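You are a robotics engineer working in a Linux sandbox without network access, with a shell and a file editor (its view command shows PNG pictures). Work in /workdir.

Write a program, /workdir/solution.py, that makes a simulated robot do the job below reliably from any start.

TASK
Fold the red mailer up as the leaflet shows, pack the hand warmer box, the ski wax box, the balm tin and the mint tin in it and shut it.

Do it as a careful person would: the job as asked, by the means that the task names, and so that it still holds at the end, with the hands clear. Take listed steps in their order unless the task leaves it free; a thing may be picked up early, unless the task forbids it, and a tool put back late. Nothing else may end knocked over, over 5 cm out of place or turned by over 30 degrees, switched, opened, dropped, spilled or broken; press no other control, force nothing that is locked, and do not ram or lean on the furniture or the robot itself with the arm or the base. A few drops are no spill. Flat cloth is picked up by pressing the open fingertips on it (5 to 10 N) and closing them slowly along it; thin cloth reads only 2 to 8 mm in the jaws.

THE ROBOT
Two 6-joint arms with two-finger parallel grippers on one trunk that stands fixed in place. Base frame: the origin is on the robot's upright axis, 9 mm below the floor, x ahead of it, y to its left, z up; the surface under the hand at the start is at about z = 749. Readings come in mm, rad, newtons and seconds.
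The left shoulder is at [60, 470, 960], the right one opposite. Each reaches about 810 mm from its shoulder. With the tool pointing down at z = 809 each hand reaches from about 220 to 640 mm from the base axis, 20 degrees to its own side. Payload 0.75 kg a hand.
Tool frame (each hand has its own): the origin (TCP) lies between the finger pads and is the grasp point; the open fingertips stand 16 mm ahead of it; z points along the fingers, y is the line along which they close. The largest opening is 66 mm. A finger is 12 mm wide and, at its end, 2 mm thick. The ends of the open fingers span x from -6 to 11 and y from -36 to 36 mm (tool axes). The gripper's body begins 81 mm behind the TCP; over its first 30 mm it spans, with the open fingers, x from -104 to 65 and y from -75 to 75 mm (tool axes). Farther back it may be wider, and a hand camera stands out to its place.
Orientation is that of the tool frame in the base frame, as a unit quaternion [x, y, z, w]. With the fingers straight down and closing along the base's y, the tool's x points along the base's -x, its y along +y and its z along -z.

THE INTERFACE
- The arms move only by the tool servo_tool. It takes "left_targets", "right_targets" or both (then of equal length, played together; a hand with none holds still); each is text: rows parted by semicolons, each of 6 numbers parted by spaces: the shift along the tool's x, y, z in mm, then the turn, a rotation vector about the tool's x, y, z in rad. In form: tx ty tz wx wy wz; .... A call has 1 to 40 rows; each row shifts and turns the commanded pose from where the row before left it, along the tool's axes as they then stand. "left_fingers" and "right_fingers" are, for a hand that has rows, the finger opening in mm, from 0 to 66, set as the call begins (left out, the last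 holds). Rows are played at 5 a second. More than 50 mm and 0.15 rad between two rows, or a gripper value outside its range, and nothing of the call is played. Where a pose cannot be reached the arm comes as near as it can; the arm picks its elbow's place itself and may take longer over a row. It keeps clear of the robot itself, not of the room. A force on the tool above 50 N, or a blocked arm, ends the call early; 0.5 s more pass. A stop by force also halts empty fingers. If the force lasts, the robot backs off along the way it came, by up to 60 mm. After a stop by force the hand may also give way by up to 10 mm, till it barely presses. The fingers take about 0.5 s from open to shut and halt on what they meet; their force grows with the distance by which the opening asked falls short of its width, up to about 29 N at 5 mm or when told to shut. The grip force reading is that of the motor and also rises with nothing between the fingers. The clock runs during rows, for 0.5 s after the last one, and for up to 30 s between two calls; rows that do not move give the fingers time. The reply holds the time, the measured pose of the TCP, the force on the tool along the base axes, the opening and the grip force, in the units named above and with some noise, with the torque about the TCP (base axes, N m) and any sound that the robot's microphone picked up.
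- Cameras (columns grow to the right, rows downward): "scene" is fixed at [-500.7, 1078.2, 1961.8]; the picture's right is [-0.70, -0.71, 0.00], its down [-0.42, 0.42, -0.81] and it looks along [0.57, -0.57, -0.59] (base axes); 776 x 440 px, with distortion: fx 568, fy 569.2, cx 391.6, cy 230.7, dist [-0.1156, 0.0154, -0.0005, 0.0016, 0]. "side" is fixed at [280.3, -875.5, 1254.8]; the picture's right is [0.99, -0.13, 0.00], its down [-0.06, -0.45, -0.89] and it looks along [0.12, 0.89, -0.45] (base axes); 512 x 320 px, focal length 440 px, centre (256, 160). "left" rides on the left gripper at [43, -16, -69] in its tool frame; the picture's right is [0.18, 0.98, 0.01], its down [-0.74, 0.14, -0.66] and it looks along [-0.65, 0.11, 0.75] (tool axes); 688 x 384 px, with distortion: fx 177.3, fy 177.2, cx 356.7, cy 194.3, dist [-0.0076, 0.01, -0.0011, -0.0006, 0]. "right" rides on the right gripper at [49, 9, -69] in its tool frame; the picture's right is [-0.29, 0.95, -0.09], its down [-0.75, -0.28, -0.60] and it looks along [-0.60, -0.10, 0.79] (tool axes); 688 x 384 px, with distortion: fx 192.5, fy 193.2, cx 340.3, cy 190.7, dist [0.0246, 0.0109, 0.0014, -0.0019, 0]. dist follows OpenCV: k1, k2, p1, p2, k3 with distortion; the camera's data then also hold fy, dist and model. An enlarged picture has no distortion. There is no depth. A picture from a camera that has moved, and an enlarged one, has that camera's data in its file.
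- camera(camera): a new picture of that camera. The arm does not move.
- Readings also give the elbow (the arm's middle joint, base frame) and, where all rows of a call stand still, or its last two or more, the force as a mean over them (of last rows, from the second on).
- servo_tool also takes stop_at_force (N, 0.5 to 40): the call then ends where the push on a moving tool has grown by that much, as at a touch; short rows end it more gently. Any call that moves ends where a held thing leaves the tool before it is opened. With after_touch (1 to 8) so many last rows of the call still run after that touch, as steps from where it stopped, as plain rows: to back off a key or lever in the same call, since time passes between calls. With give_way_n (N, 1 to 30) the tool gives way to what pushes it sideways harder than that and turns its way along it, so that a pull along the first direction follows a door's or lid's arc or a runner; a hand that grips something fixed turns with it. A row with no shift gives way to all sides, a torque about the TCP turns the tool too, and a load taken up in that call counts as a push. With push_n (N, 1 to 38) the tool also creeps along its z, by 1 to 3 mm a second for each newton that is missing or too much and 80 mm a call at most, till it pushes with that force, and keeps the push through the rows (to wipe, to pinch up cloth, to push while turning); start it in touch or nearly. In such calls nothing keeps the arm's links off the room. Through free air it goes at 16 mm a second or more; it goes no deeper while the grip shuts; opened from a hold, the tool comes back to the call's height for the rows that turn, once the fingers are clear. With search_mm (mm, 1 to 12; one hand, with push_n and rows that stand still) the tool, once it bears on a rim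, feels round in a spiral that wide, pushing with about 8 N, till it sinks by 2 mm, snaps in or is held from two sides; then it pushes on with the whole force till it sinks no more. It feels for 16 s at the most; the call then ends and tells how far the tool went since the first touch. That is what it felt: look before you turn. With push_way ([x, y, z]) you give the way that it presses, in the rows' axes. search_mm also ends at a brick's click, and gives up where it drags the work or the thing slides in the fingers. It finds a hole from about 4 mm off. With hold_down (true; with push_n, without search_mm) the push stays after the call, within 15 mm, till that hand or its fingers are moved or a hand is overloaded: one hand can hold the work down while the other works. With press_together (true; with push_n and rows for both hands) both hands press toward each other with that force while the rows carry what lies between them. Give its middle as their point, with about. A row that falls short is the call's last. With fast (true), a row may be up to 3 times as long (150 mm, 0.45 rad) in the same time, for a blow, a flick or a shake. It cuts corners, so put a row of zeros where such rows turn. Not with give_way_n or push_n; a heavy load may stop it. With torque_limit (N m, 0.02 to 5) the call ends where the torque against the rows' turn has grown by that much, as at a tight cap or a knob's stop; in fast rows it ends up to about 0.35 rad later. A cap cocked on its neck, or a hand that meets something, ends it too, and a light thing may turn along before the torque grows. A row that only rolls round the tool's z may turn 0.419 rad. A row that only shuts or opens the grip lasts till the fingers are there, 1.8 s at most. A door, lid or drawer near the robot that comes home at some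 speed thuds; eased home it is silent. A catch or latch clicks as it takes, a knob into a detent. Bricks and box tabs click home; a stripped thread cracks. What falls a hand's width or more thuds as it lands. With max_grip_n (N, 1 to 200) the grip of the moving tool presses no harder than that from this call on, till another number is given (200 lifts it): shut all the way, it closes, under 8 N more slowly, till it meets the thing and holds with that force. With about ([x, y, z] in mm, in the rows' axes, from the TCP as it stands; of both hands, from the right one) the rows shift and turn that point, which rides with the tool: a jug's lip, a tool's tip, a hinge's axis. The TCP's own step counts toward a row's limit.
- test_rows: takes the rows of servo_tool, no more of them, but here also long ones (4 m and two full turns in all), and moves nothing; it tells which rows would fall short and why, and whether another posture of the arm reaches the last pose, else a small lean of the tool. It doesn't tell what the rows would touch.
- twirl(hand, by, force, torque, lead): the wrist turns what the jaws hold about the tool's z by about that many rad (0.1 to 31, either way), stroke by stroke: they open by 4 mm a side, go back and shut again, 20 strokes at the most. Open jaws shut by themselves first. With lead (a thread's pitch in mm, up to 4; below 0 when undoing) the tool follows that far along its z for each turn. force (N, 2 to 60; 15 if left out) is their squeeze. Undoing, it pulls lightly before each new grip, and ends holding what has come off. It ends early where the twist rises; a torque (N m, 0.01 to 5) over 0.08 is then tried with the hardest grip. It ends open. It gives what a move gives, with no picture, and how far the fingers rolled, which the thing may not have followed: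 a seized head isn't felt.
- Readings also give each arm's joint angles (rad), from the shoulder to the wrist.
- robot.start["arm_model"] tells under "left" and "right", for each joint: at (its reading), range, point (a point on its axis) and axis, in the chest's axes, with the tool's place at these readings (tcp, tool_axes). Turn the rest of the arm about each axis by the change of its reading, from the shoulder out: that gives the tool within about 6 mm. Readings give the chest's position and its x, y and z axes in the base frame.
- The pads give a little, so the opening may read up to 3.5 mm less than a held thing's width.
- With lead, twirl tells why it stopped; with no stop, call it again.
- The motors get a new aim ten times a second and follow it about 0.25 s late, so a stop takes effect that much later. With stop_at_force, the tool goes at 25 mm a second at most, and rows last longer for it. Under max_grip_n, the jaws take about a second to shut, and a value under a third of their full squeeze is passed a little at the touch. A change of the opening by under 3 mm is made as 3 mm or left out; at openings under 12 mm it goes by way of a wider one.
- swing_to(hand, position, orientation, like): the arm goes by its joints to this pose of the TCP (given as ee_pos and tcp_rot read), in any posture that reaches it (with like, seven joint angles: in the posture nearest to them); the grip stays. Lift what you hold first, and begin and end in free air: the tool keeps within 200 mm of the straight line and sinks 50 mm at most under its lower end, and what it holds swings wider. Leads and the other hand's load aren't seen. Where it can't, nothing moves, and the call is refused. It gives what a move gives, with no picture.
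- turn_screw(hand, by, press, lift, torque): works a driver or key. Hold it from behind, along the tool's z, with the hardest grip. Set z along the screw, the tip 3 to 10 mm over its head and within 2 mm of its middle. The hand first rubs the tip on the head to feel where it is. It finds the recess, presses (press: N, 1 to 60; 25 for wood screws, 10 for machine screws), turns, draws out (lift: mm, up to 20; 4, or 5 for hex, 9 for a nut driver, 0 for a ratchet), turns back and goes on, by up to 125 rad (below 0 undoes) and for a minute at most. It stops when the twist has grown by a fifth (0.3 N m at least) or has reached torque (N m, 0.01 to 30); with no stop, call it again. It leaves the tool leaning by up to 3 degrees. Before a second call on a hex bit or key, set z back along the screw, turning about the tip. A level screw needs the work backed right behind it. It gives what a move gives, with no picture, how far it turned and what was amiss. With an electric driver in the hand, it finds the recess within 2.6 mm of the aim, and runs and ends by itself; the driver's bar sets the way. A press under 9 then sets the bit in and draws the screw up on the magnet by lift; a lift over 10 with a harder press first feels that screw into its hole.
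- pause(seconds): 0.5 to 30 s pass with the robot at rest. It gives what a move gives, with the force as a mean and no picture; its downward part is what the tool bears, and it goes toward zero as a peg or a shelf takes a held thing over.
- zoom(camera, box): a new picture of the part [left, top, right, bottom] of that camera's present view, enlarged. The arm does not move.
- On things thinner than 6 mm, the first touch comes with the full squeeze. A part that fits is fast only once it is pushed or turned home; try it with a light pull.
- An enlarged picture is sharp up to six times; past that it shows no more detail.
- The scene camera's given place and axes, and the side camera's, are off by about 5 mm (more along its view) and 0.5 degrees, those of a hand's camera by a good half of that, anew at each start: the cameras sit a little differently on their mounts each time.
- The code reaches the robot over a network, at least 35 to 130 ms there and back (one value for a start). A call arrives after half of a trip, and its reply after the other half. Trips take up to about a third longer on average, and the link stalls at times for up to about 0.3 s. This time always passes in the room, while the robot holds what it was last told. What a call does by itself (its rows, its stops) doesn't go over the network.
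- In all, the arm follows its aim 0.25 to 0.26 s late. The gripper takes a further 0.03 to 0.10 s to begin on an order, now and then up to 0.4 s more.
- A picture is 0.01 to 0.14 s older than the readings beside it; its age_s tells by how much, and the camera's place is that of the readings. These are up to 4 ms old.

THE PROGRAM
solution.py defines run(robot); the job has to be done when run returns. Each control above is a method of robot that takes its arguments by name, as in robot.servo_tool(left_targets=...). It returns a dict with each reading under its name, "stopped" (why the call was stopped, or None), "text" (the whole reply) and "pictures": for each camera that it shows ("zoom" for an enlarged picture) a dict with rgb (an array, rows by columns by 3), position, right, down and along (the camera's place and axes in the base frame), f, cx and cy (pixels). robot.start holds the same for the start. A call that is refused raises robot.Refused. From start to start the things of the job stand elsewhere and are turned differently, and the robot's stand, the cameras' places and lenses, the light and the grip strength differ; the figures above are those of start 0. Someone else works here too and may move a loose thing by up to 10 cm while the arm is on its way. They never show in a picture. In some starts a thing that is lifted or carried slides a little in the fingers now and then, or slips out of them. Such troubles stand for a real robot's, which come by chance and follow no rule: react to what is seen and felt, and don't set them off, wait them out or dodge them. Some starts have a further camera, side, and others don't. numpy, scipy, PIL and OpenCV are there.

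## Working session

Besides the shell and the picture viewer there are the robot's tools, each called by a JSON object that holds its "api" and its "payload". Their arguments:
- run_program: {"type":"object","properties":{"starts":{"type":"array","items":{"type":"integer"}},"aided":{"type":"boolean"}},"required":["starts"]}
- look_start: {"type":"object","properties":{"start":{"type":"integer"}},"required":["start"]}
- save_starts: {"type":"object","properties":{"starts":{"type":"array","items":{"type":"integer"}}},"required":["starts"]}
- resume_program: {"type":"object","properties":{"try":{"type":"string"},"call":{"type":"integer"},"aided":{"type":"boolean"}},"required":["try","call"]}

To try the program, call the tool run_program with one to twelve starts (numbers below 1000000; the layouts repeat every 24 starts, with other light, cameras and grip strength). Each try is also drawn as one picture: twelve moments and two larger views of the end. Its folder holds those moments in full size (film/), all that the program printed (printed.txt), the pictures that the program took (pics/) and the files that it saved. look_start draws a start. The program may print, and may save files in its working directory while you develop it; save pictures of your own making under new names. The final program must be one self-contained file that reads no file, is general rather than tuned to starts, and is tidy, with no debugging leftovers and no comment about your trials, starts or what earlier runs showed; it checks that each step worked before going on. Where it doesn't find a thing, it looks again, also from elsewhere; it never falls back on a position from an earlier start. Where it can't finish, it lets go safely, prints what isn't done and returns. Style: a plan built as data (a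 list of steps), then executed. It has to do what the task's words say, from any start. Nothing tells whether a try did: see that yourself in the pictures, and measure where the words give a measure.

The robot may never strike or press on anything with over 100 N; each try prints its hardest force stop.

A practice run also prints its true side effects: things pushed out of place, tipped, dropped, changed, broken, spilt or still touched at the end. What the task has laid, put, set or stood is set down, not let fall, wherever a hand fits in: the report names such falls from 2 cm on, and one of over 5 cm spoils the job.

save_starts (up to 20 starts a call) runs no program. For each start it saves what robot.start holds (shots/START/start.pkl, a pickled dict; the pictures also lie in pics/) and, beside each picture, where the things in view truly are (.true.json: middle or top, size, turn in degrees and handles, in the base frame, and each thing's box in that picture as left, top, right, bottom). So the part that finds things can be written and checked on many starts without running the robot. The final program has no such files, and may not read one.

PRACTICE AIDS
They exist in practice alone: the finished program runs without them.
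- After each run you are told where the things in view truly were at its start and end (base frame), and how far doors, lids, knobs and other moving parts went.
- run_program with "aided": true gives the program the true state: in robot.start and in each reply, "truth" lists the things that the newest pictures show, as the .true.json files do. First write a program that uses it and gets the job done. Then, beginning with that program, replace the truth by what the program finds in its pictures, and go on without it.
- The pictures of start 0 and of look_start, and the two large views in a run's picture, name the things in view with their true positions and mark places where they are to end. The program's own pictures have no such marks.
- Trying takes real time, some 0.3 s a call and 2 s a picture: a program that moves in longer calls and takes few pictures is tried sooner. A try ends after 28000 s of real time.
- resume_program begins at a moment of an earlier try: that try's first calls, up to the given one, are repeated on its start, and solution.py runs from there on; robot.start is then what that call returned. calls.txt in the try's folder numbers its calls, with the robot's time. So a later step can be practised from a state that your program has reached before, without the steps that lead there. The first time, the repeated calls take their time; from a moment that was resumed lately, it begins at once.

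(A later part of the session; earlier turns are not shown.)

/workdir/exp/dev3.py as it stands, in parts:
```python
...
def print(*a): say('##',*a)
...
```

```bash
cd /workdir; sed -n 1880,2151p solution.py
```

```text
    return [name + TAG[side] for name in ("front ear", "back ear")]


# ---------------------------------------------------------------- packing and shutting

LID_PLACE = vec(440, -50, -113)      # of the mailer, so that the hand on the left wing stays clear of the robot
ON_LEFT_WALL = holding_down(-1)


class Packer(Folder):
    """The moves that fill the tray and shut its lid."""

    def in_the_way(self):
        return [good for good in self.goods
                if good.seat is None and np.abs(apply(good.pose, good.points())[:, 1]).min() < WORK_WIDTH]

    def clear_table(self):
        for good in sorted(self.in_the_way(), key=lambda good: -abs(good.pose[1, 3])):
            self.spot(good)
            try:
                self.park(good)
            except NoWay:
                continue

    def pack(self, good, side, under=None):
        """Lay a thing in one half of the tray, lengthwise from front to back. A long one is slid against the back
        wall, so that the tuck flap has room in front of it."""
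        self.spot(good)
        if np.all(np.abs(apply(inv(self.box), good.pose[:3, 3])[:2]) < (80, 45)):
            return self.note_packed(good, inv(self.box) @ good.pose)
        rear = 52 - good.size[1] / 2
        x, y, z = (under.seat[0, 3], 6, CARD + Good.height) if under else (side * (53.5 - good.size[0] / 2), rear, CARD)
        hand, down = HANDS[int(good.pose[1, 3] < 0)], min(y, max(0.5, rear - 7))
        route = [pose(p=at) for at in ((-SIDE[hand] * 215, -25, LIFT), (-SIDE[hand] * 160, -25, 72), (x, -10, 72),
                                       (x, down, 72), (x, down, z + 8), (x, y, z + 3), (x, y, z))]
        self.arrange(lambda: [[Way(hand, [grasp(T, 21) for T in route], 60, rolls=ROLLS[:1])]])
        self.mind_things(but=good)
        way = self.rate(self.carrying_ways(good, self.box @ route, (22, 27), rolls=ROLLS[:1]), BASE)[1]
        if way is None:
            return self.fetch(good)
        self.carry(good, way, exactly=True)
        self.note_packed(good, route[-1])
        self.look(hand)
        if np.linalg.norm((self.box @ good.seat - way.note[-1])[:3, 3]) > 15:
            good.pose, good.seat = raised(way.note[-1], -z), None
            self.contents.pop()
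            raise Trouble("the mailer has moved while the %s was put in" % good.name)

    def note_packed(self, good, seat):
        good.pose, good.seat = None, seat
        self.contents.append(apply(seat, good.points()))
        self.mind_things()

    def fold_flaps(self):
        """Fold the tuck flap and the lid's wings in, each while the other hand holds a wing."""
        def by_wing(side):
            wing = "wing" + TAG[side]
            return Pinch(WORKER[side], self.folds, wing, (side * 114, 172), 90 - side * 55, {}, {wing: 112}, {wing: 60},
                         rolls=[ROLLS[side < 0]])

        right, left = by_wing(1), by_wing(-1)
        tuck = Pinch("left", self.folds, "tuck", (-58, 240), 158, {}, {"tuck": 116}, {"tuck": 64})
        self.arrange(lambda: [[right], [left], [tuck]])
        self.pinch(right)
        if self.folds["tuck"] < 40:
            self.fold(tuck, first=False)
        self.pinch(left, first=False)
        self.lead_on(left)
        self.lead_on(right)
        for hand in HANDS:
            self.let_go(hand)
        self.look("right", "tuck", "wing+", "wing-")

    def is_tucked(self):
        return self.folds["lid"] > 64 and self.folds["lid"] + self.folds["tuck"] > 155

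    def closing(self):
        """A way to shut the lid with one fingertip on it and one on the tuck flap, near the wall that is held down;
        its note holds, for each pose, the lid's angle and the opening."""
        def astride(lid, tuck, out=35, opening=None, slope=None):
            folds = {**self.folds, "lid": max(lid, self.folds["lid"] - 1), "tuck": tuck}
            on_tuck = outside_point(folds, "tuck", (-40, 208.5 + out))
            on_lid = outside_point(folds, "lid", (-40, 175.5))
            across = unit(on_tuck - on_lid) if slope is None else turn(EX, slope) @ -EY
            opening = opening or np.linalg.norm(on_tuck - on_lid)
            return tool_at(on_lid + across * opening / 2, np.cross(across, EX) + 0.35 * EX, across), (lid, opening)

        tuck = max(50, self.folds["tuck"])
        folding = ((43, tuck), (44, tuck + 12), (45, 90), (47, 105), (51, 122), (59, 123), (65, 118), (72, 107, 27),
                   (73, 90, 35, 40, 14))
        lowering = (78, 90, 35, 60, 2), (84, 90, 35, 60, 0), (90, 90, 35, 60, 0)
        poses, note = zip(*(astride(*key) for key in folding * (not self.is_tucked()) + lowering))
        return Way("right", [backed(poses[0], 35), *poses], note[0][1], [NOTHING] * 2, note=note)

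    def tuck_wings(self):
        """Lower the lid with its wings held in, till the side walls keep them. The left hand goes on holding it."""
        def poked(folds, off=0):
            """The finger's flank meets the wing's edge; a push on its face would spin the mailer."""
            R = turn(EZ, -50)
            return tool_at(outside_point(folds, "wing+", (116, 169), 2.5 + off), R @ (0.8, 0, 0.6), R @ EY)

        def choices():
            keys = ({}, {"wing-": 85, "wing+": self.folds["wing+"] + 6}, {"wing-": 100, "wing+": 78},
                    {"wing-": 96, "wing+": 108}, {"lid": 43}, {"wing-": 92, "wing+": 90})
            pins = [Pinch("left", self.folds, "wing-", (-121, 177), toward, *keys, rolls=ROLLS[1:])
                    for toward in (122, 126, 130)]
            between = sum(pins[0].stages, [])
            behind = poked({**self.folds, "wing+": self.folds["wing+"] - 15}, 12)
            pokes = [behind, *map(poked, between), poked(between[-1], 40)]
            return [pins, [Way("right", pokes, 0, rolls=ROLLS[:1])], [self.closing()], [ON_LEFT_WALL]]

        pin, poke, *_ = self.arrange(choices, LID_PLACE)
        self.pinch(pin, 22)
        self.grip("right", 0)
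        self.begin([poke])
        self.work({"left": pin.poses[2:-2], "right": poke.poses[1:-1]}, step=6, loose=True)
        if self.arms["left"].lag()[2] > 10:
            self.work({"left": pin.poses[-3:1:-1], "right": poke.poses[-2:0:-1]}, step=6, loose=True)
            raise Trouble("the lid's wings have not gone in")
        self.work({"right": poke.poses[-1:]}, loose=True)
        self.folds.update(pin.folds)

    def reopen(self):
        """Bend a half shut lid right back, so that it stays open and its tuck flap can be swung in anew."""
        keys = {}, {"lid": -14, "tuck": 52}, {"lid": -2}
        way, _ = self.arrange(lambda: [[Pinch("right", self.folds, "tuck", (60, 238), toward, *keys)
                                        for toward in (10, -5, -20)], [ON_LEFT_WALL]])
        self.pinch(way)
        self.hold_down(ON_LEFT_WALL)
        self.lead_on(way, [0])
        self.work({"left": [ON_LEFT_WALL.poses[1], pose(p=(-45, -35, 15)) @ ON_LEFT_WALL.poses[2]]}, step=8)
        self.let_go("right")
        self.folds.update({"wing+": 60, "wing-": 60})
        self.look("right", "lid", "tuck", "wing+", "wing-")

    def lower_lid(self, close):
        """Where the lid stays behind, press harder; where that does not help, the tuck flap stands on the front wall
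        and is squeezed farther in."""
        press = squeeze = 0
        for T, (lid, opening) in zip(close.poses[1:], close.note):
            for attempt in range(4):
                self.work({"right": [T]}, push=(0, 0, -press), opening=opening - squeeze * (lid < 70), step=6,
                          loose=True, max_grip_n=15)
                lag = self.arms["right"].lag()[2]
                if lid < 55 or lag < 2 + attempt:
                    break
                press, squeeze = min(press + 0.4 * lag, 8), max(squeeze, 4 * min(attempt, 2))

    def shut(self):
        """Bend the tuck flap in behind the front wall and press the lid down."""
        is_open = self.folds["lid"] < 30
        if is_open:
            self.tuck_wings()
        elif self.is_tucked():
            self.withdraw("left")
        else:
            return self.reopen()
        close = self.begin([self.closing()])
        self.work({"right": close.poses[1:2]}, step=6)
        if is_open:
            self.let_go("left", 12, 25)
            self.move({"left": [pose(p=self.box[:3, :3] @ (-50, 0, 20)) @ self.arms["left"].true_pose()]})
            self.look("left", "lid", "tuck", alone=True)
        self.hold_down(ON_LEFT_WALL)
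        self.lower_lid(close)
        self.work({"right": [close.poses[-1]] * 2}, push=(0, 0, -8))
        short = self.arms["right"].lag()[2]
        self.pressed = self.pressed | {"lid"} if short < 7 else self.pressed - {"lid"}
        self.folds.update({"lid": 91 if "lid" in self.pressed else 91 - short, "tuck": 90})
        self.work({"left": ON_LEFT_WALL.poses[::-1]}, step=8)
        self.wait(SETTING)
        self.work({"right": [raised(close.poses[-1], 60)]})
        self.look("right", "lid", "tuck", "wing+", "wing-")

    def release(self):
        """Open each hand that is at work and draw it back."""
        for hand, arm in self.arms.items():
            around = np.vstack([self.card_points(), self.things])
            if self.clearance(hand, arm.q, arm.width, around) < 15:
                with contextlib.suppress(Trouble):
                    self.swing(hand, arm.q)
                    self.grip(hand, min(66, arm.width + 18))
                T = arm.true_pose()
                for away in (backed(T, 60), raised(backed(T, 35), 25), raised(T, 50), backed(T, 25)):
                    with contextlib.suppress(Trouble):
                        self.swing(hand, arm.q)
                        self.move({hand: [away]}, step=10, loose=True)
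                        break

    def set_upright(self):
        """See whether the mailer has tipped over onto its back wall, and if so turn it back by its front wall."""
        self.tipped, self.folds["floor"] = True, self.folds["back"]
        try:
            self.look("right", *CREASES)
            ways = [Pinch(hand, self.folds, "front", (side * x, -91), side * skew - 90, {}, {"floor": 0})
                    for hand in HANDS for side in TAG for x, skew in ((30, 0), (50, 30), (70, 50))]
            way = self.rate(ways, self.box)[1]
            if way:
                self.fold(way)
        except Trouble:
            self.release()
        self.tipped, self.folds["floor"] = False, 0.0

    def recover(self):
        """After a move has failed: let go and see how things stand."""
        if self.unsure is None:
            return
        self.release()
        self.mind_things()
        for attempt in range(3):
            if attempt and self.folds["back"] > RAISED and not self.contents:
                self.set_upright()
            with contextlib.suppress(Trouble):
                return self.look("right", *CREASES)


# ---------------------------------------------------------------- the plan

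Step = collections.namedtuple("Step", "what move done")
ROUNDS = 7                           # a step's move is repeated till the step is done, at most so often


def make_plan(p):
    def folded(least, *creases):
        return lambda: min(p.folds[crease] for crease in creases) >= least

    def packing(good, side, under=None):
        return Step("pack the " + good.name, lambda: p.pack(good, side, under), lambda: good.seat is not None)

    warmer, wax, balm, mint = p.goods
    return [
        Step("find the mailer and map the table", p.survey, lambda: p.unsure is not None),
        Step("find the things to pack", p.spot_goods, lambda: not p.unspotted()),
        Step("clear the middle of the table", p.clear_table, lambda: not p.in_the_way()),
        Step("fold the front wall up", p.raise_front, lambda: p.folds["front"] >= 90 - 8 * p.flattened),
        Step("fold the back wall up", p.raise_back, folded(54, "back")),
        Step("fold the left ears in", lambda: p.fold_ears(-1), folded(55, *ears(-1))),
        Step("fold the right ears in", lambda: p.fold_ears(1), folded(55, *ears(1))),
        Step("raise the right side wall and roll it in", lambda: p.roll_side(1), lambda: "inner+" in p.fast),
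        Step("press the right side wall home", lambda: p.press_home(1), lambda: "top+" in p.pressed),
        Step("raise the left side wall and roll it in", lambda: p.roll_side(-1), lambda: "inner-" in p.fast),
        Step("press the left side wall home", lambda: p.press_home(-1), lambda: "top-" in p.pressed),
        packing(warmer, -1),
        packing(wax, 1),
        packing(balm, -1, warmer),
        packing(mint, 1, wax),
        Step("fold the tuck flap and the lid's wings", p.fold_flaps, folded(40, "tuck", "wing+", "wing-")),
        Step("shut the lid", p.shut, lambda: "lid" in p.pressed and p.folds["lid"] > 78),
    ]


def run(robot):
    packer = Packer(robot)
    plan = make_plan(packer)
    for k, step in enumerate(plan):
        for _ in range(ROUNDS):
            if not step.done() and not packer.lost:
                try:
                    step.move()
                except Trouble as trouble:
                    print("While trying to %s: %s." % (step.what, trouble))
                    packer.recover()
        if not step.done() or packer.lost:
            print("Not done: " + "; ".join(step.what for step in plan[k:]) + ".")
            break
    else:
        print("The mailer is folded, packed and shut.")
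    for hand in HANDS:
        with contextlib.suppress(Trouble):
            packer.withdraw(hand)
```

```bash
cd /workdir
cmp solution.py final_v3.py && cmp solution.py runs/107_start167/solution.py && cmp solution.py runs/106_start144/solution.py && echo "solution.py is the file that was tried"
ls runs/107_start161/film
for d in runs/106_start* runs/107_start*; do grep -H -v "folded, packed and shut" $d/printed.txt; done
python - <<'E'
import glob
from PIL import Image, ImageDraw
ds = sorted(glob.glob('runs/106_start*') + glob.glob('runs/107_start*'))
W, H = 260, 200
out = Image.new('RGB', (6 * W, 4 * H))
for i, d in enumerate(ds):
    f = sorted(glob.glob(d + '/film/*'))
    f = [x for x in f if x.split('/')[-1][0].isdigit()][-1]
    im = Image.open(f).convert('RGB')
    w, h = im.size
    im = im.crop((int(w * .25), int(h * .1), int(w * .78), int(h * .82))).resize((W, H), Image.LANCZOS)
    ImageDraw.Draw(im).text((3, 3), d[-3:], fill='yellow')
    out.paste(im, ((i % 6) * W, (i // 6) * H))
out.save('/tmp/ends_24.png')
print(f, w, h)
E
```

```text
solution.py is the file that was tried
00_0s.png
01_48s.png
02_122s.png
03_194s.png
04_301s.png
05_462s.png
06_709s.png
07_876s.png
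08_1114s.png
09_1372s.png
10_1876s.png
11_2158s.png
runs/106_start147/printed.txt:While trying to pack the mint tin: the mint tin has been moved.
runs/106_start148/printed.txt:While trying to pack the hand warmer box: a move was cut short: stopped in row 7 (right hand): the held thing left the tool.
runs/106_start148/printed.txt:While trying to pack the balm tin: the balm tin has not got to its place.
runs/106_start149/printed.txt:While trying to pack the hand warmer box: a move was cut short: stopped in row 11 (right hand): the held thing left the tool.
runs/106_start150/printed.txt:While trying to clear the middle of the table: the balm tin has been moved.
runs/106_start154/printed.txt:While trying to clear the middle of the table: the ski wax box has been moved.
runs/107_start156/printed.txt:While trying to pack the ski wax box: the ski wax box has been moved.
runs/107_start157/printed.txt:While trying to pack the ski wax box: a move was cut short: stopped in row 10 (right hand): the held thing left the tool.
runs/107_start160/printed.txt:While trying to clear the middle of the table: the mint tin has been moved.
runs/107_start161/printed.txt:While trying to fold the left ears in: there is no way to shift the mailer.
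runs/107_start161/printed.txt:While trying to fold the left ears in: there is no way to shift the mailer.
runs/107_start161/printed.txt:While trying to fold the left ears in: there is no way to shift the mailer.
runs/107_start161/printed.txt:While trying to fold the left ears in: there is no way to shift the mailer.
runs/107_start161/printed.txt:While trying to pack the ski wax box: the ski wax box has been moved.
runs/107_start164/printed.txt:While trying to clear the middle of the table: the hand warmer box has been moved.
runs/107_start167/film/11_1644s.png 640 400
```

View /workdir/runs/107_start161/film.png

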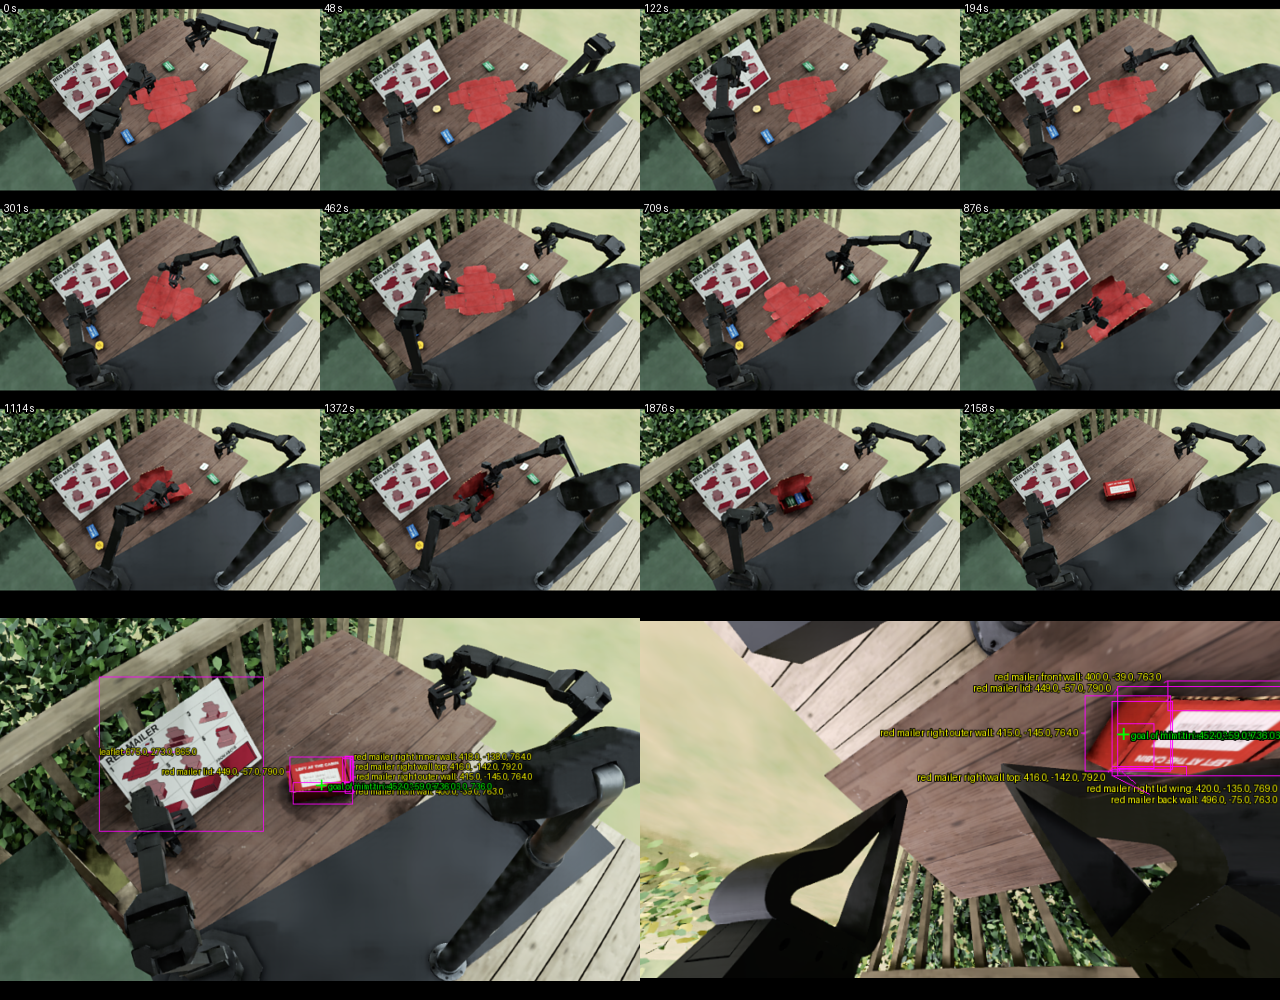

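View /tmp/ends_24.png

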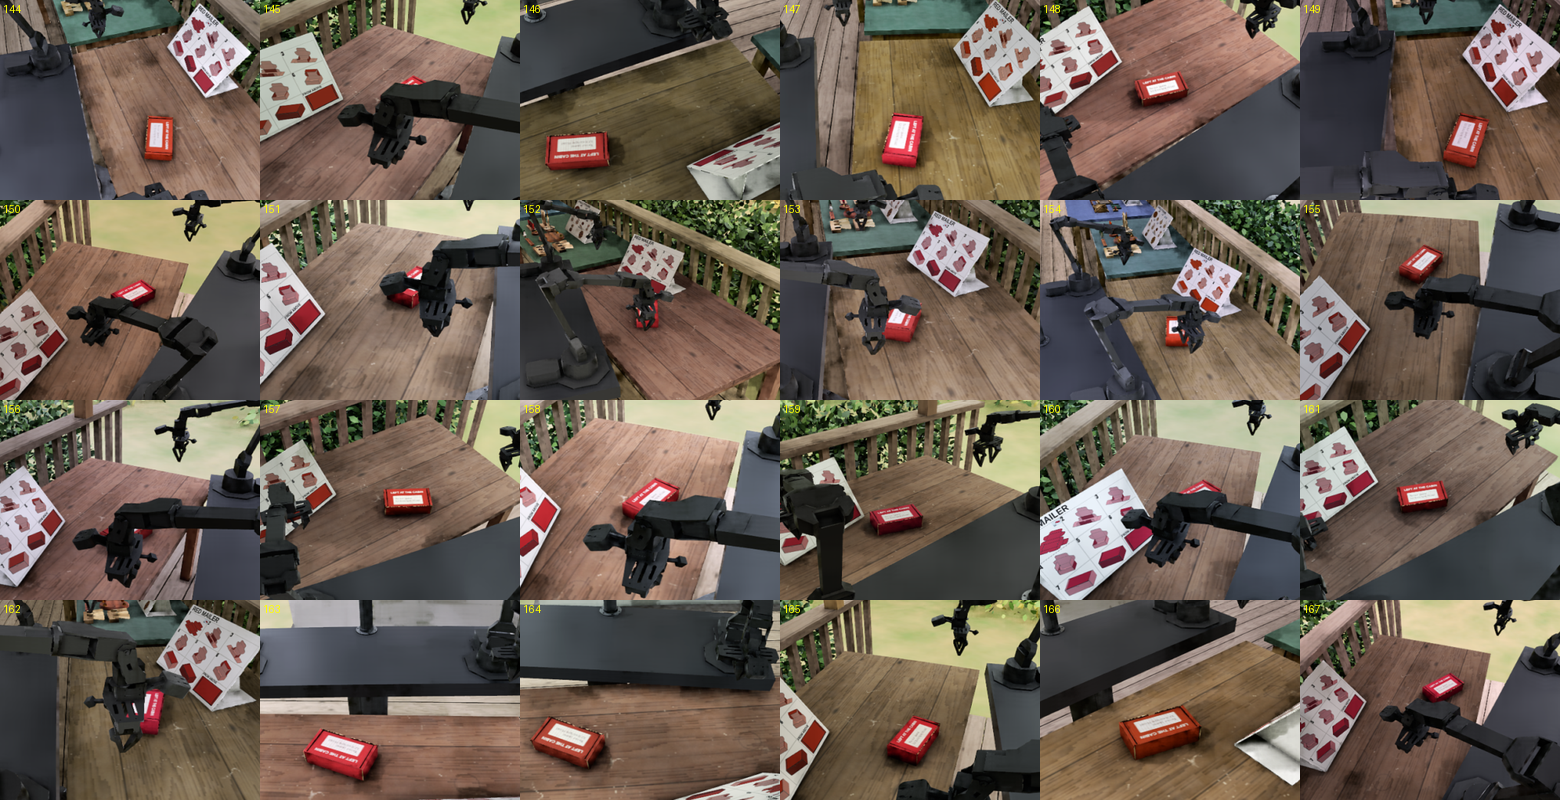

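```bash
cd /workdir && cmp solution.py runs/107_start167/solution.py && cmp solution.py runs/106_start144/solution.py && echo "solution.py is the file that was tried"
```

```text
solution.py is the file that was tried
```

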